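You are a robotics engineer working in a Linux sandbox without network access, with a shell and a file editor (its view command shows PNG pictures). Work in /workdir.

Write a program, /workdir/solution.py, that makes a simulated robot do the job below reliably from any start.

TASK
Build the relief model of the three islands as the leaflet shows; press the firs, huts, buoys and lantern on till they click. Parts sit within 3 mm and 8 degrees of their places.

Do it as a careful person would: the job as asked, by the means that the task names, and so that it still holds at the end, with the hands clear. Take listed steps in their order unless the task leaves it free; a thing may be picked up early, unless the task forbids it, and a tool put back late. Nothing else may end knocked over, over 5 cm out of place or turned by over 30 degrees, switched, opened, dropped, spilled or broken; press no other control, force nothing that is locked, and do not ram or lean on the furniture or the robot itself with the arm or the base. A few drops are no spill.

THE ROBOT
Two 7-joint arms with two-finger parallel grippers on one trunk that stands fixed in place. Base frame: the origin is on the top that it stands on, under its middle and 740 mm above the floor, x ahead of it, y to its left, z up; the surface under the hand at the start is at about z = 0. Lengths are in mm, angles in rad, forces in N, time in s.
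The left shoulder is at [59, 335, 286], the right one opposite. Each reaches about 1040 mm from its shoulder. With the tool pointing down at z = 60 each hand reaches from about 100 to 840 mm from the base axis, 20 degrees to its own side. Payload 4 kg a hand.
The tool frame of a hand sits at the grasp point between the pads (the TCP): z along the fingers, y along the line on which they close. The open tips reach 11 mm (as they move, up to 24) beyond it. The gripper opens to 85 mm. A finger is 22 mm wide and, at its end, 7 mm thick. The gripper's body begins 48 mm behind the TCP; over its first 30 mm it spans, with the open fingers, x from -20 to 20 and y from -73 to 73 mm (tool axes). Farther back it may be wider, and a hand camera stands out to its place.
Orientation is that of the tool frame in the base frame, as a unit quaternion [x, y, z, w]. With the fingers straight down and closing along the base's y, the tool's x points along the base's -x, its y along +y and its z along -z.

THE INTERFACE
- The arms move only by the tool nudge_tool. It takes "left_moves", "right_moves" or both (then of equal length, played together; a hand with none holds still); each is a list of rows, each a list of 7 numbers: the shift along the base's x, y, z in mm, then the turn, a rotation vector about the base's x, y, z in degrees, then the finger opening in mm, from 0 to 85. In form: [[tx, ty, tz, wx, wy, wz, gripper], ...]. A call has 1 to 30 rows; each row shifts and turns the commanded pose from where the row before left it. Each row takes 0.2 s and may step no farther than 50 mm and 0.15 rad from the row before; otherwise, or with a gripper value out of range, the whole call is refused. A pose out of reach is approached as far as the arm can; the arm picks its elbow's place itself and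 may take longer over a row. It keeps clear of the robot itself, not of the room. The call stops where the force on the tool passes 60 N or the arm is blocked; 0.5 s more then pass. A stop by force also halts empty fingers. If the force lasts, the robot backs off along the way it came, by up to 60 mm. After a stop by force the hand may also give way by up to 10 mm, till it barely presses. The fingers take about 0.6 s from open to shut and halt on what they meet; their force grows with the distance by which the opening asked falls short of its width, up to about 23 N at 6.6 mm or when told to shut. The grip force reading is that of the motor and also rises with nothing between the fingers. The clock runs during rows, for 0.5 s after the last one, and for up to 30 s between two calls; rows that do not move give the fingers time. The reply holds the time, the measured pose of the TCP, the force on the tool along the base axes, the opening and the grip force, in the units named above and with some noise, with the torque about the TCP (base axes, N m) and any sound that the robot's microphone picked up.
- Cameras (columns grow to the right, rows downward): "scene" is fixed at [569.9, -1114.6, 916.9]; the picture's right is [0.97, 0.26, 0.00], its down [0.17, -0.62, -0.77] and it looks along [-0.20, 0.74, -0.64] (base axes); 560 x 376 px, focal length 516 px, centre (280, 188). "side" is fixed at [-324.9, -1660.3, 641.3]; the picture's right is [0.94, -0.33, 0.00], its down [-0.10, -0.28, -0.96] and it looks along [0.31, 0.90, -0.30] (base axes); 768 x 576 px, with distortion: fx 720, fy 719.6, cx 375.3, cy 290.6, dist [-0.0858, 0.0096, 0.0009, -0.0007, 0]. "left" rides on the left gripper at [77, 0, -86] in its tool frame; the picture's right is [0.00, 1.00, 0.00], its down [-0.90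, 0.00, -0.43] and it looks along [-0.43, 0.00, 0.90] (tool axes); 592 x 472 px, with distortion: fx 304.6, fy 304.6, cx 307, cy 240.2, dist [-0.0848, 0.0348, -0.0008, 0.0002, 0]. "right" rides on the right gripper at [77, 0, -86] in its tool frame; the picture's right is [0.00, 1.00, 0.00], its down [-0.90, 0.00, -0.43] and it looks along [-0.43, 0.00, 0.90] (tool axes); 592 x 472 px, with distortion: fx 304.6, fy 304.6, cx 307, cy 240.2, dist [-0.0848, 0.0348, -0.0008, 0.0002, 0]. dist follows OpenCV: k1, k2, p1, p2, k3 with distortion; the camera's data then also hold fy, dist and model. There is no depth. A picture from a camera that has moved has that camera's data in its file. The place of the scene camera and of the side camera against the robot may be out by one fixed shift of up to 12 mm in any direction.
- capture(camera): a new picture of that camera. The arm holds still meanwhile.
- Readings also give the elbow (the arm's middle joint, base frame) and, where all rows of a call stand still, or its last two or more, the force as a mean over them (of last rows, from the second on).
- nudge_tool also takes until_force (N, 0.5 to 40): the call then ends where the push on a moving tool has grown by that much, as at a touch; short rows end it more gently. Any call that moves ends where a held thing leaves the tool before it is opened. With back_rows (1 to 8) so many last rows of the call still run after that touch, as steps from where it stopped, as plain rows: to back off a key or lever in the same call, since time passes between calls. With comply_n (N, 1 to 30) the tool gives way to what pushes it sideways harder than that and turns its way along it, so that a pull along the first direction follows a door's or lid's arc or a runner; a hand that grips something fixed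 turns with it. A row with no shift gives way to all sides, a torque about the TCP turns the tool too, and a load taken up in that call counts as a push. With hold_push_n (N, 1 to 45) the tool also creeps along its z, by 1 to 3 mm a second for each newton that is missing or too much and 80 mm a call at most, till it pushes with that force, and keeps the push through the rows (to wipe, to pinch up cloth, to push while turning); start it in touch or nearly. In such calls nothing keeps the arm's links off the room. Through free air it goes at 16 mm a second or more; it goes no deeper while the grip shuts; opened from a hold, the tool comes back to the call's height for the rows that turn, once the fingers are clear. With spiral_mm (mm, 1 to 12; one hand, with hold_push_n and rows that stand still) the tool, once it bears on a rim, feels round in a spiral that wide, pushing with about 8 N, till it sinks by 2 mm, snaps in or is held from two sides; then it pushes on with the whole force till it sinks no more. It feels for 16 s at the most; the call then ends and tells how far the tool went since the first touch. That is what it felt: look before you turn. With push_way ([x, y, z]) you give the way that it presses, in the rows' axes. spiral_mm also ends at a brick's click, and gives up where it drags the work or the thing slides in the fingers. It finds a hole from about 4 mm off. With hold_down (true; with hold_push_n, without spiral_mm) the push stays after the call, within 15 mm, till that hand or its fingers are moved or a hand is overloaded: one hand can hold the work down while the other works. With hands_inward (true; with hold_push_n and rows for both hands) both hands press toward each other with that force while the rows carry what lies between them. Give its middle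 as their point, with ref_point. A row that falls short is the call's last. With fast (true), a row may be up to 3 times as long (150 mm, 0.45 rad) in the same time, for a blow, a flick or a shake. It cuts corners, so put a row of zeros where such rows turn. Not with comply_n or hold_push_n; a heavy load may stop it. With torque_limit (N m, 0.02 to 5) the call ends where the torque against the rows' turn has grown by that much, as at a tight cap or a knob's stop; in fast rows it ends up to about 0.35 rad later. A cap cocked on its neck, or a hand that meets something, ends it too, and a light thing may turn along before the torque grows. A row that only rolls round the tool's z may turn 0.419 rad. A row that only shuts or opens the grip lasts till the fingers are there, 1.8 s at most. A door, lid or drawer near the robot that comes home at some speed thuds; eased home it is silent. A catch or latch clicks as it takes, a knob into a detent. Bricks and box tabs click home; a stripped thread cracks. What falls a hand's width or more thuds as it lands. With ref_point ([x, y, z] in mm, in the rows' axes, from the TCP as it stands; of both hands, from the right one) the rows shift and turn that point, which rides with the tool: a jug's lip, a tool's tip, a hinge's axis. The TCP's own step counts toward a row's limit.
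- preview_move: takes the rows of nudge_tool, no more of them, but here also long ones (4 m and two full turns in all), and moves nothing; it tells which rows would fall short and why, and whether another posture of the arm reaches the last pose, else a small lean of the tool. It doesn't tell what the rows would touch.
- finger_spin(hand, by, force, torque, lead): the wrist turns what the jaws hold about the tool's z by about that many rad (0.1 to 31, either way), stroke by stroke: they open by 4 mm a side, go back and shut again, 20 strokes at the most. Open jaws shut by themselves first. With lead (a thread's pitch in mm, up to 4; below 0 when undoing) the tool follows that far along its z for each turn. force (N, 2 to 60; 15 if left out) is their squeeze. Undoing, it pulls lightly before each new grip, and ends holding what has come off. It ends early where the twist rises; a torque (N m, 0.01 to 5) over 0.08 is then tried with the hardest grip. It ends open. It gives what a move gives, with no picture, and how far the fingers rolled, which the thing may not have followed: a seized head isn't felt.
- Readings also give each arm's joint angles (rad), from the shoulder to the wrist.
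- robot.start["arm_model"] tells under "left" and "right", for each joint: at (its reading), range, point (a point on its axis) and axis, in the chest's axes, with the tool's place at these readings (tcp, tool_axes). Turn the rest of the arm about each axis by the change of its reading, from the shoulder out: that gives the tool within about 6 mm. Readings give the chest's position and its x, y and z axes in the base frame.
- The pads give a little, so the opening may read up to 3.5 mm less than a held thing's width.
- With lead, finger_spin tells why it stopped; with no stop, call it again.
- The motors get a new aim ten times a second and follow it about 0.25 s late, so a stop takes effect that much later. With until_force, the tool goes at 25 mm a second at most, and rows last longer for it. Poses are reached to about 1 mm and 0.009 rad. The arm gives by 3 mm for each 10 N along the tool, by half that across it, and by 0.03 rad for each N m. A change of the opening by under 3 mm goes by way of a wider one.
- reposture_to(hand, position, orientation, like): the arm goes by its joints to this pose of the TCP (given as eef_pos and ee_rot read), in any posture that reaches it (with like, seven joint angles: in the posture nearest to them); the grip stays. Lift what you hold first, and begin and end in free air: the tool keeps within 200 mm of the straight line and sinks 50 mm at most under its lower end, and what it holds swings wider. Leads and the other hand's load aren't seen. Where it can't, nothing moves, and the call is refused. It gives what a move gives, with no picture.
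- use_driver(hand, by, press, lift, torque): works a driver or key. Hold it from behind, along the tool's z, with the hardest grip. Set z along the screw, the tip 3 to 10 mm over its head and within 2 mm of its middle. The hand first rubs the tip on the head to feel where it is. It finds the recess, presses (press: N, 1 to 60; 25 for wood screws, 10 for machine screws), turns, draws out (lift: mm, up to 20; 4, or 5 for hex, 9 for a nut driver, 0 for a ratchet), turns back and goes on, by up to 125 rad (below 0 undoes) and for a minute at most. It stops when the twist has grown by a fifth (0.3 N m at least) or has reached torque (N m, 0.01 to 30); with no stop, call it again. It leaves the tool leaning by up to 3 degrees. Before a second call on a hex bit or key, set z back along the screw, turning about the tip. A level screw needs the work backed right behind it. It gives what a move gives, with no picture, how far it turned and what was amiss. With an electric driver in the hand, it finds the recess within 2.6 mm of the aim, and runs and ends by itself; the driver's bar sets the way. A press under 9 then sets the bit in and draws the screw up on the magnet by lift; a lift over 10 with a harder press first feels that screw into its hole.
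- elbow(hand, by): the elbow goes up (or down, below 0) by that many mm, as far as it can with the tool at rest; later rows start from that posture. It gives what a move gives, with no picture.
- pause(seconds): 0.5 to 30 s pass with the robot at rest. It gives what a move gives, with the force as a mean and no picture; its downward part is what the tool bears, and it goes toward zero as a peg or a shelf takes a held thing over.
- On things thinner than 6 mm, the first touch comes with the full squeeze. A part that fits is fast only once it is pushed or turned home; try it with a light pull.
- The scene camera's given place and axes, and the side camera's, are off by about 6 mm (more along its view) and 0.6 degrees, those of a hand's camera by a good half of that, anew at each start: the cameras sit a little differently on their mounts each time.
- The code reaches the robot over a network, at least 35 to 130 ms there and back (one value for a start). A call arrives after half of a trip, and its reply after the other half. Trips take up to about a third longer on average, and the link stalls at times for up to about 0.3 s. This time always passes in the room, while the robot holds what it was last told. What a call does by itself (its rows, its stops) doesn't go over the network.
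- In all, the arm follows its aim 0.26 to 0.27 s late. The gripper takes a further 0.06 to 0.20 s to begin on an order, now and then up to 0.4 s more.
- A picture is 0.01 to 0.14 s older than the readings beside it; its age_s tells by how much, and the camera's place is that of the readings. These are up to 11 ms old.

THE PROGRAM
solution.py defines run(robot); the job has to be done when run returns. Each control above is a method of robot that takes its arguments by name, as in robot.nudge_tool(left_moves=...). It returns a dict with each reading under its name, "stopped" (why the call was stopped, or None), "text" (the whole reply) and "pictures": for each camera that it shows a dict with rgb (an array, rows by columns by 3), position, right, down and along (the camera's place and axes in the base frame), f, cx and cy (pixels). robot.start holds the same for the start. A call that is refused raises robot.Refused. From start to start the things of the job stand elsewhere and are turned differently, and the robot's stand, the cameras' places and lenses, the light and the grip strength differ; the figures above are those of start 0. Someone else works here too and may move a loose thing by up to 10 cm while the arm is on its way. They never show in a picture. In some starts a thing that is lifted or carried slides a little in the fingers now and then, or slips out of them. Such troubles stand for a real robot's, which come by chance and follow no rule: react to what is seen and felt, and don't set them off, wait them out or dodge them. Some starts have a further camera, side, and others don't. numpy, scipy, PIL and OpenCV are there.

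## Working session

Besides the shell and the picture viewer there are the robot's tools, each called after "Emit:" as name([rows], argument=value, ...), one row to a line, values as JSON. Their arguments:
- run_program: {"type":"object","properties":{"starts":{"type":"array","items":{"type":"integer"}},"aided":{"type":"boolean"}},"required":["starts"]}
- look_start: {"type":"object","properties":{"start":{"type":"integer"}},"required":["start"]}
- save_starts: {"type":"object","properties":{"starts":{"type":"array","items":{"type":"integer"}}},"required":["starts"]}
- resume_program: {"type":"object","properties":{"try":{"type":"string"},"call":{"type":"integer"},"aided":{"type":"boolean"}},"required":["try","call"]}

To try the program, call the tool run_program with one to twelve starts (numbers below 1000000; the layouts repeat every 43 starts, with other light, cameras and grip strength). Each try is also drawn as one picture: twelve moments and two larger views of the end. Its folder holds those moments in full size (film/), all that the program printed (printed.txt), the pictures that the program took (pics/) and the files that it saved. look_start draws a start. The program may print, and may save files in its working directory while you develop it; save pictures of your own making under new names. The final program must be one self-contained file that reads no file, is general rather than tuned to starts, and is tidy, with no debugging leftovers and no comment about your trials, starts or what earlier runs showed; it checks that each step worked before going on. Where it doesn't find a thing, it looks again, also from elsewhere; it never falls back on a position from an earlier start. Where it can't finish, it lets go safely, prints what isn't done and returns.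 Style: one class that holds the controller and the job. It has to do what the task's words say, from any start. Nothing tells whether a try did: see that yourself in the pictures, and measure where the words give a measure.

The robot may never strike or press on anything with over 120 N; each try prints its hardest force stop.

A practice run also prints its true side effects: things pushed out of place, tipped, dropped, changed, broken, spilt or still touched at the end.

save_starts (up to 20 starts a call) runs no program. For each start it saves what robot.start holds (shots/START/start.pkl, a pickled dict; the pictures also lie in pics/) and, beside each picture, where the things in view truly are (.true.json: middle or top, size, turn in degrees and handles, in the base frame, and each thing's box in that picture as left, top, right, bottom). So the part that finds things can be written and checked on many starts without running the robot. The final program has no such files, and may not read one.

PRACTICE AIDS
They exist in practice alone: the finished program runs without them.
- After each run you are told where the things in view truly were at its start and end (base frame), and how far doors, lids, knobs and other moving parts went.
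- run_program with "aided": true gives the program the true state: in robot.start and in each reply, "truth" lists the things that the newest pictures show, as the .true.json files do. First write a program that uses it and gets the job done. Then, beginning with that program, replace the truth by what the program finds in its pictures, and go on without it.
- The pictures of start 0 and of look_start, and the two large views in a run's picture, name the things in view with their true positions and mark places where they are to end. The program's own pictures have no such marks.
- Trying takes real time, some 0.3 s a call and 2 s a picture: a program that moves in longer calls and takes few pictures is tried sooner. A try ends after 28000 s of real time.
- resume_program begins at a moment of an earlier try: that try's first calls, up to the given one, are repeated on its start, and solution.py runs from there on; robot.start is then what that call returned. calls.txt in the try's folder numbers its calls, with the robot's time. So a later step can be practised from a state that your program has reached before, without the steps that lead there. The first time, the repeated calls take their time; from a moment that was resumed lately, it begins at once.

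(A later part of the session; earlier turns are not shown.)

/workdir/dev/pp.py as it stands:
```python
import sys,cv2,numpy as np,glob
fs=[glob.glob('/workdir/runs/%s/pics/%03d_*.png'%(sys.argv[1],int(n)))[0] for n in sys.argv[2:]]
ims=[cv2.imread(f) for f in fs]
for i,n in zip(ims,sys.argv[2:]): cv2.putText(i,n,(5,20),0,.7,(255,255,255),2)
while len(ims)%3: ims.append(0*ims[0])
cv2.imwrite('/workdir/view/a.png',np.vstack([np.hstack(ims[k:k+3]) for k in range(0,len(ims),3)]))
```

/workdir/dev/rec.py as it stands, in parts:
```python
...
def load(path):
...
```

Emit:
run_program(starts=[5000,5001,5002,5003,5004,5005,5006,5007,5008,5009,5010,5011])

```text
start 5000: the program ran to its end; ended at 898 s after 436 calls; force stops 0; side effects: none; picture: runs/031_start5000/film.png
truly, at the start (base frame, mm): blue sea board middle [333.0, -725.0, 52.0], turned -92.0 degrees; long sand layer middle [349.0, -980.0, 6.0], turned 179.0 degrees; long meadow layer middle [491.0, -715.0, 6.0], turned -85.0 degrees; long forest layer middle [153.0, -446.0, 6.0], turned -20.0 degrees; long hilltop layer middle [379.0, -292.0, 6.0], turned -41.0 degrees; round sand layer middle [83.0, -653.0, 6.0], turned 57.0 degrees; round meadow layer middle [209.0, -1117.0, 6.0], turned 130.0 degrees; round rock layer middle [543.0, -1013.0, 6.0], turned -43.0 degrees; oval sand layer middle [487.0, -555.0, 6.0], turned -89.0 degrees; oval meadow layer middle [379.0, -1160.0, 6.0], turned -76.0 degrees; lighthouse tower middle [45.0, -963.0, 22.0], turned 168.0 degrees; orange model boat middle [186.0, -326.0, 10.0], turned -121.0 degrees; purple model boat middle [352.0, -386.0, 10.0], turned -134.0 degrees; model fir middle [151.0, -829.0, 19.0], turned -59.0 degrees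; model fir middle [374.0, -467.0, 19.0], turned 164.0 degrees; model fir middle [474.0, -1005.0, 19.0], turned 171.0 degrees
truly, at the end (base frame, mm): blue sea board middle [333.0, -725.0, 52.0], turned -92.0 degrees; long sand layer middle [381.0, -689.0, 24.0], turned -82.0 degrees; long meadow layer middle [381.0, -690.0, 35.0], turned -82.0 degrees; long forest layer middle [379.0, -673.0, 46.0], turned -82.0 degrees; long hilltop layer middle [379.0, -672.0, 57.0], turned -82.0 degrees; round sand layer middle [318.0, -812.0, 24.0], turned -30.0 degrees; round meadow layer middle [319.0, -813.0, 35.0], turned -30.0 degrees; round rock layer middle [320.0, -814.0, 46.0], turned -29.0 degrees; oval sand layer middle [285.0, -656.0, 24.0], turned -100.0 degrees; oval meadow layer middle [285.0, -657.0, 35.0], turned -100.0 degrees; lighthouse tower middle [327.0, -818.0, 73.0], turned 9.0 degrees; orange model boat middle [266.0, -752.0, 28.0], turned -80.0 degrees; purple model boat middle [399.0, -826.0, 28.0], turned 80.0 degrees; model fir middle [388.0, -735.0, 59.0], turned 4.0 degrees; model fir middle [381.0, -690.0, 82.0], turned 149.0 degrees; model fir middle [376.0, -654.0, 82.0], turned -11.0 degrees
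Setback: the hut left the fingers.
The model is built.

start 5001: the program ran to its end; ended at 853 s after 413 calls; force stops 0; side effects: none; picture: runs/031_start5001/film.png
truly, at the start (base frame, mm): blue sea board middle [305.0, -110.0, 52.0], turned -87.0 degrees; long sand layer middle [185.0, -476.0, 6.0], turned -142.0 degrees; long meadow layer middle [457.0, -121.0, 6.0], turned -81.0 degrees; long forest layer middle [540.0, 196.0, 6.0], turned -114.0 degrees; long hilltop layer middle [254.0, 105.0, 6.0], turned 149.0 degrees; round sand layer middle [115.0, 141.0, 6.0], turned -17.0 degrees; round meadow layer middle [307.0, -322.0, 6.0], turned 172.0 degrees; round rock layer middle [505.0, -386.0, 6.0], turned -75.0 degrees; oval sand layer middle [461.0, 39.0, 6.0], turned -82.0 degrees; oval meadow layer middle [476.0, -277.0, 6.0], turned -109.0 degrees; lighthouse tower middle [337.0, -465.0, 22.0], turned -64.0 degrees; orange model boat middle [379.0, 327.0, 10.0], turned 39.0 degrees; purple model boat middle [162.0, -16.0, 10.0], turned 80.0 degrees; model fir middle [442.0, -487.0, 19.0], turned -73.0 degrees; model fir middle [265.0, 206.0, 19.0], turned 5.0 degrees; model fir middle [438.0, -378.0, 19.0], turned -94.0 degrees
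truly, at the end (base frame, mm): blue sea board middle [305.0, -109.0, 52.0], turned -87.0 degrees; long sand layer middle [350.0, -69.0, 24.0], turned -77.0 degrees; long meadow layer middle [350.0, -70.0, 35.0], turned -77.0 degrees; long forest layer middle [347.0, -53.0, 46.0], turned -77.0 degrees; long hilltop layer middle [346.0, -53.0, 57.0], turned -78.0 degrees; round sand layer middle [297.0, -197.0, 24.0], turned -26.0 degrees; round meadow layer middle [298.0, -198.0, 35.0], turned -25.0 degrees; round rock layer middle [299.0, -198.0, 46.0], turned -25.0 degrees; oval sand layer middle [252.0, -44.0, 24.0], turned -95.0 degrees; oval meadow layer middle [252.0, -45.0, 35.0], turned -96.0 degrees; lighthouse tower middle [307.0, -202.0, 73.0], turned 149.0 degrees; orange model boat middle [241.0, -142.0, 28.0], turned -76.0 degrees; purple model boat middle [380.0, -203.0, 28.0], turned 85.0 degrees; model fir middle [342.0, -35.0, 82.0], turned 0.0 degrees; model fir middle [350.0, -70.0, 82.0], turned 12.0 degrees; model fir middle [361.0, -115.0, 59.0], turned -12.0 degrees
Setback: the hut left the fingers.
The model is built.

start 5002: the program ran to its end; ended at 1361 s after 622 calls; force stops 0; side effects: none; picture: runs/031_start5002/film.png
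truly, at the start (base frame, mm): blue sea board middle [326.0, -106.0, 52.0], turned -91.0 degrees; long sand layer middle [175.0, -321.0, 6.0], turned 89.0 degrees; long meadow layer middle [477.0, -183.0, 6.0], turned 89.0 degrees; long forest layer middle [417.0, 152.0, 6.0], turned -96.0 degrees; long hilltop layer middle [115.0, 116.0, 6.0], turned -148.0 degrees; round sand layer middle [242.0, 114.0, 6.0], turned -92.0 degrees; round meadow layer middle [289.0, -317.0, 6.0], turned -90.0 degrees; round rock layer middle [384.0, -363.0, 6.0], turned 167.0 degrees; oval sand layer middle [477.0, 26.0, 6.0], turned -90.0 degrees; oval meadow layer middle [525.0, -467.0, 6.0], turned 168.0 degrees; lighthouse tower middle [304.0, -419.0, 22.0], turned 34.0 degrees; orange model boat middle [343.0, 80.0, 10.0], turned 14.0 degrees; purple model boat middle [323.0, 199.0, 10.0], turned -145.0 degrees; model fir middle [132.0, -154.0, 19.0], turned -122.0 degrees; model fir middle [366.0, 138.0, 19.0], turned -168.0 degrees; model fir middle [504.0, -396.0, 19.0], turned -26.0 degrees
truly, at the end (base frame, mm): blue sea board middle [325.0, -106.0, 52.0], turned -91.0 degrees; long sand layer middle [372.0, -69.0, 24.0], turned -82.0 degrees; long meadow layer middle [373.0, -70.0, 35.0], turned -81.0 degrees; long forest layer middle [370.0, -53.0, 46.0], turned -82.0 degrees; long hilltop layer middle [369.0, -52.0, 57.0], turned -81.0 degrees; round sand layer middle [311.0, -194.0, 24.0], turned -29.0 degrees; round meadow layer middle [311.0, -194.0, 35.0], turned -28.0 degrees; round rock layer middle [313.0, -195.0, 46.0], turned -29.0 degrees; oval sand layer middle [276.0, -37.0, 24.0], turned -99.0 degrees; oval meadow layer middle [277.0, -37.0,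 35.0], turned -99.0 degrees; lighthouse tower middle [320.0, -199.0, 73.0], turned 85.0 degrees; orange model boat middle [258.0, -133.0, 28.0], turned -80.0 degrees; purple model boat middle [393.0, -206.0, 28.0], turned 81.0 degrees; model fir middle [379.0, -116.0, 59.0], turned -51.0 degrees; model fir middle [373.0, -70.0, 82.0], turned -39.0 degrees; model fir middle [367.0, -34.0, 82.0], turned 163.0 degrees
Setback: the fingers did not close on the long sand.
Setback: the long sand was not found.
The model is built.

start 5003: the program ran to its end; ended at 936 s after 432 calls; force stops 0; side effects: none; picture: runs/031_start5003/film.png
truly, at the start (base frame, mm): blue sea board middle [248.0, -449.0, 52.0], turned -90.0 degrees; long sand layer middle [221.0, -804.0, 6.0], turned -89.0 degrees; long meadow layer middle [407.0, -456.0, 6.0], turned -87.0 degrees; long forest layer middle [326.0, -186.0, 6.0], turned -177.0 degrees; long hilltop layer middle [204.0, -202.0, 6.0], turned 108.0 degrees; round sand layer middle [77.0, -551.0, 6.0], turned 108.0 degrees; round meadow layer middle [355.0, -655.0, 6.0], turned -101.0 degrees; round rock layer middle [204.0, -660.0, 6.0], turned -35.0 degrees; oval sand layer middle [401.0, -303.0, 6.0], turned -78.0 degrees; oval meadow layer middle [430.0, -618.0, 6.0], turned -89.0 degrees; lighthouse tower middle [281.0, -676.0, 22.0], turned -59.0 degrees; orange model boat middle [119.0, -232.0, 10.0], turned 29.0 degrees; purple model boat middle [454.0, -179.0, 10.0], turned -127.0 degrees; model fir middle [548.0, -711.0, 19.0], turned -34.0 degrees; model fir middle [89.0, -430.0, 19.0], turned 83.0 degrees; model fir middle [418.0, -806.0, 19.0], turned 137.0 degrees
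truly, at the end (base frame, mm): blue sea board middle [248.0, -450.0, 52.0], turned -90.0 degrees; long sand layer middle [295.0, -412.0, 24.0], turned -80.0 degrees; long meadow layer middle [296.0, -413.0, 35.0], turned -80.0 degrees; long forest layer middle [292.0, -396.0, 46.0], turned -80.0 degrees; long hilltop layer middle [293.0, -395.0, 57.0], turned -80.0 degrees; round sand layer middle [236.0, -538.0, 24.0], turned -28.0 degrees; round meadow layer middle [237.0, -539.0, 35.0], turned -28.0 degrees; round rock layer middle [238.0, -539.0, 46.0], turned -28.0 degrees; oval sand layer middle [198.0, -382.0, 24.0], turned -98.0 degrees; oval meadow layer middle [199.0, -382.0, 35.0], turned -98.0 degrees; lighthouse tower middle [246.0, -543.0, 73.0], turned 98.0 degrees; orange model boat middle [183.0, -479.0, 28.0], turned -78.0 degrees; purple model boat middle [318.0, -548.0, 28.0], turned 82.0 degrees; model fir middle [296.0, -413.0, 82.0], turned -83.0 degrees; model fir middle [303.0, -458.0, 59.0], turned 35.0 degrees; model fir middle [289.0, -378.0, 82.0], turned 139.0 degrees
The model is built.

start 5004: the program ran to its end; ended at 1089 s after 499 calls; force stops 0; side effects: none; picture: runs/031_start5004/film.png
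truly, at the start (base frame, mm): blue sea board middle [335.0, 11.0, 52.0], turned -90.0 degrees; long sand layer middle [179.0, -253.0, 6.0], turned -109.0 degrees; long meadow layer middle [488.0, 40.0, 6.0], turned -83.0 degrees; long forest layer middle [340.0, 200.0, 6.0], turned 178.0 degrees; long hilltop layer middle [404.0, 323.0, 6.0], turned -79.0 degrees; round sand layer middle [265.0, 335.0, 6.0], turned -38.0 degrees; round meadow layer middle [160.0, -10.0, 6.0], turned 19.0 degrees; round rock layer middle [390.0, -236.0, 6.0], turned -151.0 degrees; oval sand layer middle [476.0, 200.0, 6.0], turned -92.0 degrees; oval meadow layer middle [323.0, -332.0, 6.0], turned 125.0 degrees; lighthouse tower middle [412.0, -332.0, 22.0], turned 7.0 degrees; orange model boat middle [124.0, 121.0, 10.0], turned -177.0 degrees; purple model boat middle [198.0, 149.0, 10.0], turned -19.0 degrees; model fir middle [179.0, -105.0, 19.0], turned -74.0 degrees; model fir middle [543.0, 263.0, 19.0], turned 153.0 degrees; model fir middle [497.0, -165.0, 19.0], turned -94.0 degrees
truly, at the end (base frame, mm): blue sea board middle [336.0, 11.0, 52.0], turned -90.0 degrees; long sand layer middle [383.0, 49.0, 24.0], turned -80.0 degrees; long meadow layer middle [383.0, 48.0, 35.0], turned -80.0 degrees; long forest layer middle [379.0, 65.0, 46.0], turned -80.0 degrees; long hilltop layer middle [379.0, 66.0, 57.0], turned -80.0 degrees; round sand layer middle [325.0, -77.0, 24.0], turned -28.0 degrees; round meadow layer middle [325.0, -78.0, 35.0], turned -28.0 degrees; oval sand layer middle [285.0, 78.0, 24.0], turned -98.0 degrees; oval meadow layer middle [286.0, 78.0, 35.0], turned -98.0 degrees; orange model boat middle [270.0, -18.0, 28.0], turned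 -78.0 degrees; model fir middle [391.0, 3.0, 59.0], turned 0.0 degrees; model fir middle [376.0, 84.0, 82.0], turned -103.0 degrees; model fir middle [383.0, 48.0, 82.0], turned -82.0 degrees; model hut middle [288.0, 97.0, 54.0], turned -47.0 degrees; model hut middle [282.0, 58.0, 54.0], turned 134.0 degrees; lighthouse lantern middle [334.0, -82.0, 106.0], turned 120.0 degrees
Setback: the long sand left the fingers.
Setback: the oval sand left the fingers.
Setback: the oval sand left the fingers.
Setback: the fingers did not close on the lantern.
Setback: the orange boat left the fingers.
The model is built.

start 5005: the program ran to its end; ended at 1058 s after 502 calls; force stops 0; side effects: none; picture: runs/031_start5005/film.png
truly, at the start (base frame, mm): blue sea board middle [332.0, -220.0, 52.0], turned -90.0 degrees; long sand layer middle [187.0, -494.0, 6.0], turned -9.0 degrees; long meadow layer middle [482.0, -224.0, 6.0], turned -88.0 degrees; long forest layer middle [360.0, -10.0, 6.0], turned 76.0 degrees; long hilltop layer middle [234.0, 89.0, 6.0], turned -46.0 degrees; round sand layer middle [131.0, -5.0, 6.0], turned -171.0 degrees; round meadow layer middle [329.0, -439.0, 6.0], turned -92.0 degrees; round rock layer middle [456.0, -489.0, 6.0], turned -168.0 degrees; oval sand layer middle [473.0, -40.0, 6.0], turned -87.0 degrees; oval meadow layer middle [471.0, -376.0, 6.0], turned -102.0 degrees; lighthouse tower middle [261.0, -416.0, 22.0], turned 65.0 degrees; orange model boat middle [352.0, 137.0, 10.0], turned 175.0 degrees; purple model boat middle [87.0, 99.0, 10.0], turned -150.0 degrees; model fir middle [176.0, -610.0, 19.0], turned 30.0 degrees; model fir middle [191.0, 211.0, 19.0], turned 94.0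 degrees; model fir middle [407.0, -595.0, 19.0], turned 174.0 degrees
truly, at the end (base frame, mm): blue sea board middle [332.0, -221.0, 52.0], turned -90.0 degrees; long sand layer middle [379.0, -183.0, 24.0], turned -80.0 degrees; long meadow layer middle [379.0, -184.0, 35.0], turned -80.0 degrees; long forest layer middle [376.0, -167.0, 46.0], turned -80.0 degrees; long hilltop layer middle [376.0, -166.0, 57.0], turned -80.0 degrees; round sand layer middle [320.0, -309.0, 24.0], turned -28.0 degrees; round meadow layer middle [321.0, -309.0, 35.0], turned -28.0 degrees; round rock layer middle [322.0, -309.0, 46.0], turned -27.0 degrees; oval sand layer middle [282.0, -153.0, 24.0], turned -98.0 degrees; oval meadow layer middle [282.0, -154.0, 35.0], turned -98.0 degrees; lighthouse tower middle [331.0, -314.0, 73.0], turned -156.0 degrees; orange model boat middle [267.0, -250.0, 28.0], turned -78.0 degrees; purple model boat middle [403.0, -318.0, 28.0], turned 82.0 degrees; model fir middle [379.0, -183.0, 82.0], turned 175.0 degrees; model fir middle [373.0, -148.0, 82.0], turned 25.0 degrees; model fir middle [387.0, -229.0, 59.0], turned -95.0 degrees
Setback: the round sand left the fingers.
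Setback: the tower is not where it was seen.
Setback: the fir cannot be put on with this grip.
Setback: the fir cannot be put on with this grip.
The model is built.

start 5006: the program ran to its end; ended at 929 s after 444 calls; force stops 0; side effects: none; picture: runs/031_start5006/film.png
truly, at the start (base frame, mm): blue sea board middle [332.0, -620.0, 52.0], turned -90.0 degrees; long sand layer middle [108.0, -847.0, 6.0], turned -45.0 degrees; long meadow layer middle [476.0, -628.0, 6.0], turned -84.0 degrees; long forest layer middle [502.0, -299.0, 6.0], turned 64.0 degrees; long hilltop layer middle [390.0, -409.0, 6.0], turned 29.0 degrees; round sand layer middle [115.0, -441.0, 6.0], turned 165.0 degrees; round meadow layer middle [159.0, -597.0, 6.0], turned 33.0 degrees; round rock layer middle [440.0, -1001.0, 6.0], turned -47.0 degrees; oval sand layer middle [478.0, -455.0, 6.0], turned -93.0 degrees; oval meadow layer middle [402.0, -830.0, 6.0], turned -119.0 degrees; lighthouse tower middle [149.0, -699.0, 22.0], turned -16.0 degrees; orange model boat middle [188.0, -301.0, 10.0], turned -27.0 degrees; purple model boat middle [255.0, -369.0, 10.0], turned 117.0 degrees; model fir middle [260.0, -896.0, 19.0], turned 98.0 degrees; model fir middle [353.0, -272.0, 19.0], turned 15.0 degrees; model fir middle [374.0, -947.0, 19.0], turned 132.0 degrees
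truly, at the end (base frame, mm): blue sea board middle [331.0, -620.0, 52.0], turned -90.0 degrees; long sand layer middle [378.0, -582.0, 24.0], turned -80.0 degrees; long meadow layer middle [378.0, -583.0, 35.0], turned -80.0 degrees; long forest layer middle [375.0, -566.0, 46.0], turned -80.0 degrees; long hilltop layer middle [375.0, -565.0, 57.0], turned -80.0 degrees; round sand layer middle [319.0, -707.0, 24.0], turned -29.0 degrees; round meadow layer middle [320.0, -708.0, 35.0], turned -28.0 degrees; round rock layer middle [321.0, -709.0, 46.0], turned -27.0 degrees; oval sand layer middle [281.0, -552.0, 24.0], turned -98.0 degrees; oval meadow layer middle [281.0, -553.0, 35.0], turned -98.0 degrees; lighthouse tower middle [328.0, -713.0, 73.0], turned -172.0 degrees; orange model boat middle [265.0, -648.0, 28.0], turned -78.0 degrees; purple model boat middle [401.0, -718.0, 28.0], turned 81.0 degrees; model fir middle [386.0, -628.0, 59.0], turned 143.0 degrees; model fir middle [372.0, -547.0, 82.0], turned 104.0 degrees; model fir middle [378.0, -583.0, 82.0], turned 179.0 degrees
Setback: the yellow buoy left the fingers.
The model is built.

start 5007: the program ran to its end; ended at 1627 s after 909 calls; force stops 0; side effects: none; picture: runs/031_start5007/film.png
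truly, at the start (base frame, mm): blue sea board middle [258.0, -513.0, 52.0], turned -165.0 degrees; long sand layer middle [139.0, -845.0, 6.0], turned -173.0 degrees; long meadow layer middle [466.0, -570.0, 6.0], turned -98.0 degrees; long forest layer middle [322.0, -260.0, 6.0], turned -64.0 degrees; long hilltop layer middle [191.0, -277.0, 6.0], turned -165.0 degrees; round sand layer middle [66.0, -157.0, 6.0], turned -43.0 degrees; round meadow layer middle [228.0, -985.0, 6.0], turned 151.0 degrees; round rock layer middle [465.0, -755.0, 6.0], turned -54.0 degrees; oval sand layer middle [472.0, -370.0, 6.0], turned -101.0 degrees; oval meadow layer middle [478.0, -893.0, 6.0], turned 137.0 degrees; lighthouse tower middle [114.0, -747.0, 22.0], turned -42.0 degrees; orange model boat middle [629.0, -234.0, 10.0], turned 5.0 degrees; purple model boat middle [458.0, -125.0, 10.0], turned -71.0 degrees; model fir middle [207.0, -696.0, 19.0], turned 108.0 degrees; model fir middle [214.0, -348.0, 19.0], turned 177.0 degrees; model fir middle [377.0, -815.0, 19.0], turned -115.0 degrees
truly, at the end (base frame, mm): blue sea board middle [253.0, -509.0, 52.0], turned -166.0 degrees; long sand layer middle [301.0, -546.0, 24.0], turned -156.0 degrees; long meadow layer middle [301.0, -546.0, 35.0], turned -156.0 degrees; long forest layer middle [316.0, -539.0, 46.0], turned -156.0 degrees; long hilltop layer middle [317.0, -538.0, 57.0], turned -156.0 degrees; round sand layer middle [165.0, -519.0, 24.0], turned -104.0 degrees; round meadow layer middle [165.0, -520.0, 35.0], turned -104.0 degrees; round rock layer middle [164.0, -521.0, 46.0], turned -104.0 degrees; oval sand layer middle [307.0, -444.0, 24.0], turned -174.0 degrees; oval meadow layer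 middle [306.0, -445.0, 35.0], turned -174.0 degrees; lighthouse tower middle [163.0, -530.0, 73.0], turned -176.0 degrees; orange model boat middle [208.0, -453.0, 28.0], turned -154.0 degrees; purple model boat middle [176.0, -602.0, 28.0], turned 6.0 degrees; model fir middle [259.0, -565.0, 59.0], turned 147.0 degrees; model fir middle [300.0, -546.0, 82.0], turned -64.0 degrees; model fir middle [333.0, -531.0, 82.0], turned -116.0 degrees
Setback: the left camera could not be calibrated.
Setback: the round meadow did not go on its pegs.
Setback: the round meadow left the fingers.
Setback: the long hilltop did not go on its pegs.
Setback: the tower sits badly in the fingers.
Setback: the fir left the fingers.
The model is built.

start 5008: the program ran to its end; ended at 961 s after 451 calls; force stops 0; side effects: none; picture: runs/031_start5008/film.png
truly, at the start (base frame, mm): blue sea board middle [343.0, -211.0, 52.0], turned -90.0 degrees; long sand layer middle [126.0, -466.0, 6.0], turned 14.0 degrees; long meadow layer middle [189.0, -152.0, 6.0], turned -91.0 degrees; long forest layer middle [308.0, 20.0, 6.0], turned -111.0 degrees; long hilltop layer middle [159.0, 102.0, 6.0], turned -176.0 degrees; round sand layer middle [155.0, 16.0, 6.0], turned -177.0 degrees; round meadow layer middle [415.0, -591.0, 6.0], turned 15.0 degrees; round rock layer middle [271.0, -493.0, 6.0], turned -125.0 degrees; oval sand layer middle [482.0, -59.0, 6.0], turned -91.0 degrees; oval meadow layer middle [485.0, -343.0, 6.0], turned -92.0 degrees; lighthouse tower middle [564.0, -532.0, 22.0], turned -91.0 degrees; orange model boat middle [411.0, 178.0, 10.0], turned -148.0 degrees; purple model boat middle [571.0, 43.0, 10.0], turned -69.0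 degrees; model fir middle [203.0, -587.0, 19.0], turned 58.0 degrees; model fir middle [237.0, 89.0, 19.0], turned 176.0 degrees; model fir middle [521.0, -518.0, 19.0], turned 58.0 degrees
truly, at the end (base frame, mm): blue sea board middle [343.0, -212.0, 52.0], turned -90.0 degrees; long sand layer middle [390.0, -174.0, 24.0], turned -80.0 degrees; long meadow layer middle [390.0, -174.0, 35.0], turned -80.0 degrees; long forest layer middle [387.0, -158.0, 46.0], turned -80.0 degrees; long hilltop layer middle [387.0, -157.0, 57.0], turned -80.0 degrees; round sand layer middle [331.0, -300.0, 24.0], turned -28.0 degrees; round meadow layer middle [332.0, -300.0, 35.0], turned -28.0 degrees; round rock layer middle [333.0, -300.0, 46.0], turned -28.0 degrees; oval sand layer middle [293.0, -144.0, 24.0], turned -98.0 degrees; oval meadow layer middle [293.0, -145.0, 35.0], turned -98.0 degrees; lighthouse tower middle [341.0, -305.0, 73.0], turned -109.0 degrees; orange model boat middle [278.0, -241.0, 28.0], turned -78.0 degrees; purple model boat middle [414.0, -310.0, 28.0], turned 82.0 degrees; model fir middle [384.0, -139.0, 82.0], turned -109.0 degrees; model fir middle [390.0, -175.0, 82.0], turned -175.0 degrees; model fir middle [398.0, -220.0, 59.0], turned 89.0 degrees
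The model is built.

start 5009: the program ran to its end; ended at 916 s after 435 calls; force stops 0; side effects: none; picture: runs/031_start5009/film.png
truly, at the start (base frame, mm): blue sea board middle [328.0, -318.0, 52.0], turned -89.0 degrees; long sand layer middle [53.0, -511.0, 6.0], turned 59.0 degrees; long meadow layer middle [469.0, -305.0, 6.0], turned -87.0 degrees; long forest layer middle [213.0, -118.0, 6.0], turned -166.0 degrees; long hilltop layer middle [328.0, -92.0, 6.0], turned -118.0 degrees; round sand layer middle [161.0, -275.0, 6.0], turned 96.0 degrees; round meadow layer middle [423.0, -654.0, 6.0], turned 83.0 degrees; round rock layer middle [126.0, -740.0, 6.0], turned 174.0 degrees; oval sand layer middle [484.0, -160.0, 6.0], turned -91.0 degrees; oval meadow layer middle [245.0, -622.0, 6.0], turned 103.0 degrees; lighthouse tower middle [494.0, -522.0, 22.0], turned 59.0 degrees; orange model boat middle [387.0, 29.0, 10.0], turned 63.0 degrees; purple model boat middle [404.0, -55.0, 10.0], turned 129.0 degrees; model fir middle [299.0, -516.0, 19.0], turned -55.0 degrees; model fir middle [114.0, -132.0, 19.0], turned -95.0 degrees; model fir middle [170.0, -462.0, 19.0], turned 117.0 degrees
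truly, at the end (base frame, mm): blue sea board middle [327.0, -318.0, 52.0], turned -88.0 degrees; long sand layer middle [373.0, -279.0, 24.0], turned -78.0 degrees; long meadow layer middle [373.0, -280.0, 35.0], turned -79.0 degrees; long forest layer middle [370.0, -263.0, 46.0], turned -79.0 degrees; long hilltop layer middle [370.0, -262.0, 57.0], turned -78.0 degrees; round sand layer middle [318.0, -406.0, 24.0], turned -27.0 degrees; round meadow layer middle [318.0, -407.0, 35.0], turned -26.0 degrees; round rock layer middle [320.0, -408.0, 46.0], turned -26.0 degrees; oval sand layer middle [275.0, -252.0, 24.0], turned -97.0 degrees; oval meadow layer middle [276.0, -252.0, 35.0], turned -96.0 degrees; lighthouse tower middle [327.0, -411.0, 73.0], turned 88.0 degrees; orange model boat middle [263.0, -349.0, 28.0], turned -77.0 degrees; purple model boat middle [400.0, -414.0, 28.0], turned 84.0 degrees; model fir middle [383.0, -325.0, 59.0], turned 7.0 degrees; model fir middle [366.0, -245.0, 82.0], turned 154.0 degrees; model fir middle [374.0, -280.0, 82.0], turned 96.0 degrees
Setback: the orange boat cannot be put on with this grip.
The model is built.

start 5010: the program ran to its end; ended at 944 s after 449 calls; force stops 0; side effects: none; picture: runs/031_start5010/film.png
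truly, at the start (base frame, mm): blue sea board middle [343.0, 97.0, 52.0], turned -91.0 degrees; long sand layer middle [161.0, -172.0, 6.0], turned -172.0 degrees; long meadow layer middle [494.0, 79.0, 6.0], turned -80.0 degrees; long forest layer middle [400.0, 438.0, 6.0], turned -113.0 degrees; long hilltop layer middle [223.0, 283.0, 6.0], turned -14.0 degrees; round sand layer middle [61.0, 480.0, 6.0], turned 1.0 degrees; round meadow layer middle [243.0, -281.0, 6.0], turned 173.0 degrees; round rock layer middle [493.0, -33.0, 6.0], turned -176.0 degrees; oval sand layer middle [492.0, 295.0, 6.0], turned -82.0 degrees; oval meadow layer middle [454.0, -303.0, 6.0], turned 8.0 degrees; lighthouse tower middle [355.0, -112.0, 22.0], turned -135.0 degrees; orange model boat middle [550.0, 418.0, 10.0], turned 126.0 degrees; purple model boat middle [212.0, 423.0, 10.0], turned 43.0 degrees; model fir middle [117.0, 12.0, 19.0], turned -175.0 degrees; model fir middle [151.0, 93.0, 19.0], turned -117.0 degrees; model fir middle [189.0, 45.0, 19.0], turned -107.0 degrees
truly, at the end (base frame, mm): blue sea board middle [342.0, 97.0, 52.0], turned -91.0 degrees; long sand layer middle [390.0, 134.0, 24.0], turned -81.0 degrees; long meadow layer middle [390.0, 133.0, 35.0], turned -81.0 degrees; long forest layer middle [387.0, 151.0, 46.0], turned -81.0 degrees; long hilltop layer middle [387.0, 151.0, 57.0], turned -81.0 degrees; round sand layer middle [329.0, 10.0, 24.0], turned -29.0 degrees; round meadow layer middle [330.0, 9.0, 35.0], turned -28.0 degrees; round rock layer middle [330.0, 9.0, 46.0], turned -29.0 degrees; oval sand layer middle [293.0, 166.0, 24.0], turned -99.0 degrees; oval meadow layer middle [294.0, 165.0, 35.0], turned -99.0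 degrees; lighthouse tower middle [338.0, 4.0, 73.0], turned 54.0 degrees; orange model boat middle [276.0, 69.0, 28.0], turned -79.0 degrees; purple model boat middle [411.0, -2.0, 28.0], turned 81.0 degrees; model fir middle [384.0, 169.0, 82.0], turned 116.0 degrees; model fir middle [390.0, 133.0, 82.0], turned -46.0 degrees; model fir middle [397.0, 88.0, 59.0], turned -55.0 degrees
Setback: the fingers did not close on the fir.
The model is built.

start 5011: the program ran to its end; ended at 1140 s after 526 calls; force stops 0; side effects: none; picture: runs/031_start5011/film.png
truly, at the start (base frame, mm): blue sea board middle [332.0, -420.0, 52.0], turned -90.0 degrees; long sand layer middle [136.0, -676.0, 6.0], turned -176.0 degrees; long meadow layer middle [489.0, -407.0, 6.0], turned -90.0 degrees; long forest layer middle [305.0, -193.0, 6.0], turned -15.0 degrees; long hilltop layer middle [415.0, -149.0, 6.0], turned 159.0 degrees; round sand layer middle [176.0, -263.0, 6.0], turned -69.0 degrees; round meadow layer middle [230.0, -782.0, 6.0], turned -150.0 degrees; round rock layer middle [178.0, -465.0, 6.0], turned -105.0 degrees; oval sand layer middle [484.0, -260.0, 6.0], turned -91.0 degrees; oval meadow layer middle [582.0, -740.0, 6.0], turned 86.0 degrees; lighthouse tower middle [519.0, -702.0, 22.0], turned -111.0 degrees; orange model boat middle [546.0, -160.0, 10.0], turned 90.0 degrees; purple model boat middle [275.0, -48.0, 10.0], turned -25.0 degrees; model fir middle [368.0, -644.0, 19.0], turned 94.0 degrees; model fir middle [159.0, -23.0, 19.0], turned 4.0 degrees; model fir middle [326.0, -644.0, 19.0], turned 49.0 degrees
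truly, at the end (base frame, mm): blue sea board middle [332.0, -419.0, 52.0], turned -90.0 degrees; long sand layer middle [379.0, -381.0, 24.0], turned -80.0 degrees; long meadow layer middle [380.0, -382.0, 35.0], turned -80.0 degrees; long forest layer middle [376.0, -365.0, 46.0], turned -80.0 degrees; long hilltop layer middle [376.0, -365.0, 57.0], turned -80.0 degrees; round sand layer middle [321.0, -507.0, 24.0], turned -28.0 degrees; round meadow layer middle [321.0, -507.0, 35.0], turned -28.0 degrees; round rock layer middle [322.0, -509.0, 46.0], turned -28.0 degrees; oval sand layer middle [282.0, -352.0, 24.0], turned -98.0 degrees; oval meadow layer middle [725.0, -679.0, 6.0], turned 91.0 degrees; lighthouse tower middle [330.0, -512.0, 73.0], turned -105.0 degrees; orange model boat middle [267.0, -448.0, 28.0], turned -78.0 degrees; purple model boat middle [402.0, -517.0, 28.0], turned 82.0 degrees; model fir middle [379.0, -382.0, 82.0], turned 170.0 degrees; model fir middle [373.0, -347.0, 82.0], turned 170.0 degrees; model fir middle [387.0, -428.0, 59.0], turned 132.0 degrees
Setback: the long meadow left the fingers.
Setback: the fingers did not close on the oval meadow.
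Setback: the fingers did not close on the oval meadow.
Setback: the fingers did not close on the oval meadow.
Setback: the fingers did not close on the oval meadow.
Setback: no hand can take the oval meadow.
Setback: no hand can take the oval meadow.
Setback: no hand can take the oval meadow.
Setback: the fir sits badly in the fingers.
Setback: the fir is not where it was seen.
Not done: oval meadow, hut, hut.
```

```bash
cd /workdir/runs/031_start5011; ls; cat printed.txt | head -30; wc calls.txt; sed -n 1,6p calls.txt | cut -c1-300; python3 - <<'P'
import json,glob
for f in sorted(glob.glob('pics/*_right.json')+glob.glob('pics/*_left.json')):
    n=int(f[5:].split('_')[0])
    if 100<n<290: print(n,f[9],[round(x) for x in json.load(open(f))['position']],end='; ')
P
```

```text
calls.txt
film
film.png
pics
printed.txt
solution.py
Setback: the long meadow left the fingers.
Setback: the fingers did not close on the oval meadow.
Setback: the fingers did not close on the oval meadow.
Setback: the fingers did not close on the oval meadow.
Setback: the fingers did not close on the oval meadow.
Setback: no hand can take the oval meadow.
Setback: no hand can take the oval meadow.
Setback: no hand can take the oval meadow.
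Setback: the fir sits badly in the fingers.
Setback: the fir is not where it was seen.
Not done: oval meadow, hut, hut.
  526  2104 12027 calls.txt
1 4.4 s reposture_to
2 8.0 s reposture_to
3 11.5 s reposture_to
4 12.2 s reposture_to
5 15.6 s reposture_to
6 15.6 s capture
101 l [267, -422, 223]; 114 r [130, -135, 123]; 128 r [526, -63, 194]; 136 r [367, -534, 244]; 145 r [365, -537, 285]; 148 r [486, -483, 186]; 161 r [425, -454, 315]; 164 r [393, -427, 197]; 172 r [421, -406, 197]; 176 r [481, -297, 186]; 182 r [373, -308, 204]; 191 r [373, -307, 241]; 196 r [591, -693, 211]; 206 r [583, -678, 315]; 214 r [692, -748, 204]; 228 r [585, -630, 286]; 233 r [582, -748, 163]; 242 r [478, -781, 315]; 246 r [597, -738, 140]; 253 r [576, -738, 138]; 257 r [407, -419, 374]; 262 r [591, -746, 163]; 272 r [478, -779, 316]; 274 r [478, -779, 314]; 276 r [478, -779, 314]; 279 r [190, -803, 196]; 286 r [362, -531, 247]; 
```

```bash
cd /workdir/dev; sed -n 192,276p ../runs/031_start5011/calls.txt | awk '{printf "%s:%s:%s ",$1,$2,substr($4,1,3)}'; python3 pp.py 031_start5011 196 206 214 228 233 242 246 253 262
```

```text
192:433.6:rep 193:443.3:rep 194:443.3:cap 195:444.7:rep 196:447.1:nud 197:448.7:nud 198:450.9:nud 199:451.9:nud 200:456.5:nud 201:457.8:nud 202:460.1:rep 203:460.1:cap 204:464.7:nud 205:468.5:rep 206:468.5:cap 207:469.9:nud 208:470.9:rep 209:473.1:nud 210:475.1:nud 211:476.9:nud 212:478.4:nud 213:478.5:cap 214:481.0:nud 215:485.5:rep 216:489.8:rep 217:489.9:cap 218:494.1:nud 219:499.7:rep 220:503.2:rep 221:503.2:cap 222:504.6:rep 223:507.7:nud 224:509.4:nud 225:511.8:nud 226:512.8:nud 227:517.4:nud 228:518.7:nud 229:521.0:rep 230:521.0:cap 231:526.0:rep 232:526.0:cap 233:531.0:rep 234:531.1:cap 235:536.6:nud 236:540.4:rep 237:540.5:cap 238:542.0:rep 239:544.3:nud 240:546.0:nud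 241:548.4:nud 242:555.0:nud 243:555.0:cap 244:556.1:rep 245:558.5:nud 246:559.9:nud 247:560.8:nud 248:566.0:nud 249:567.4:nud 250:573.1:nud 251:573.2:cap 252:574.6:nud 253:577.5:rep 254:577.6:cap 255:579.3:rep 256:581.7:nud 257:583.0:nud 258:585.4:nud 259:591.1:nud 260:591.1:cap 261:592.1:rep 262:594.5:nud 263:595.9:nud 264:596.8:nud 265:601.6:nud 266:602.8:nud 267:607.9:nud 268:608.0:cap 269:609.9:nud 270:612.3:rep 271:614.6:rep 272:614.6:cap 273:616.2:rep 274:618.6:nud 275:620.0:nud 276:622.4:nud 
```

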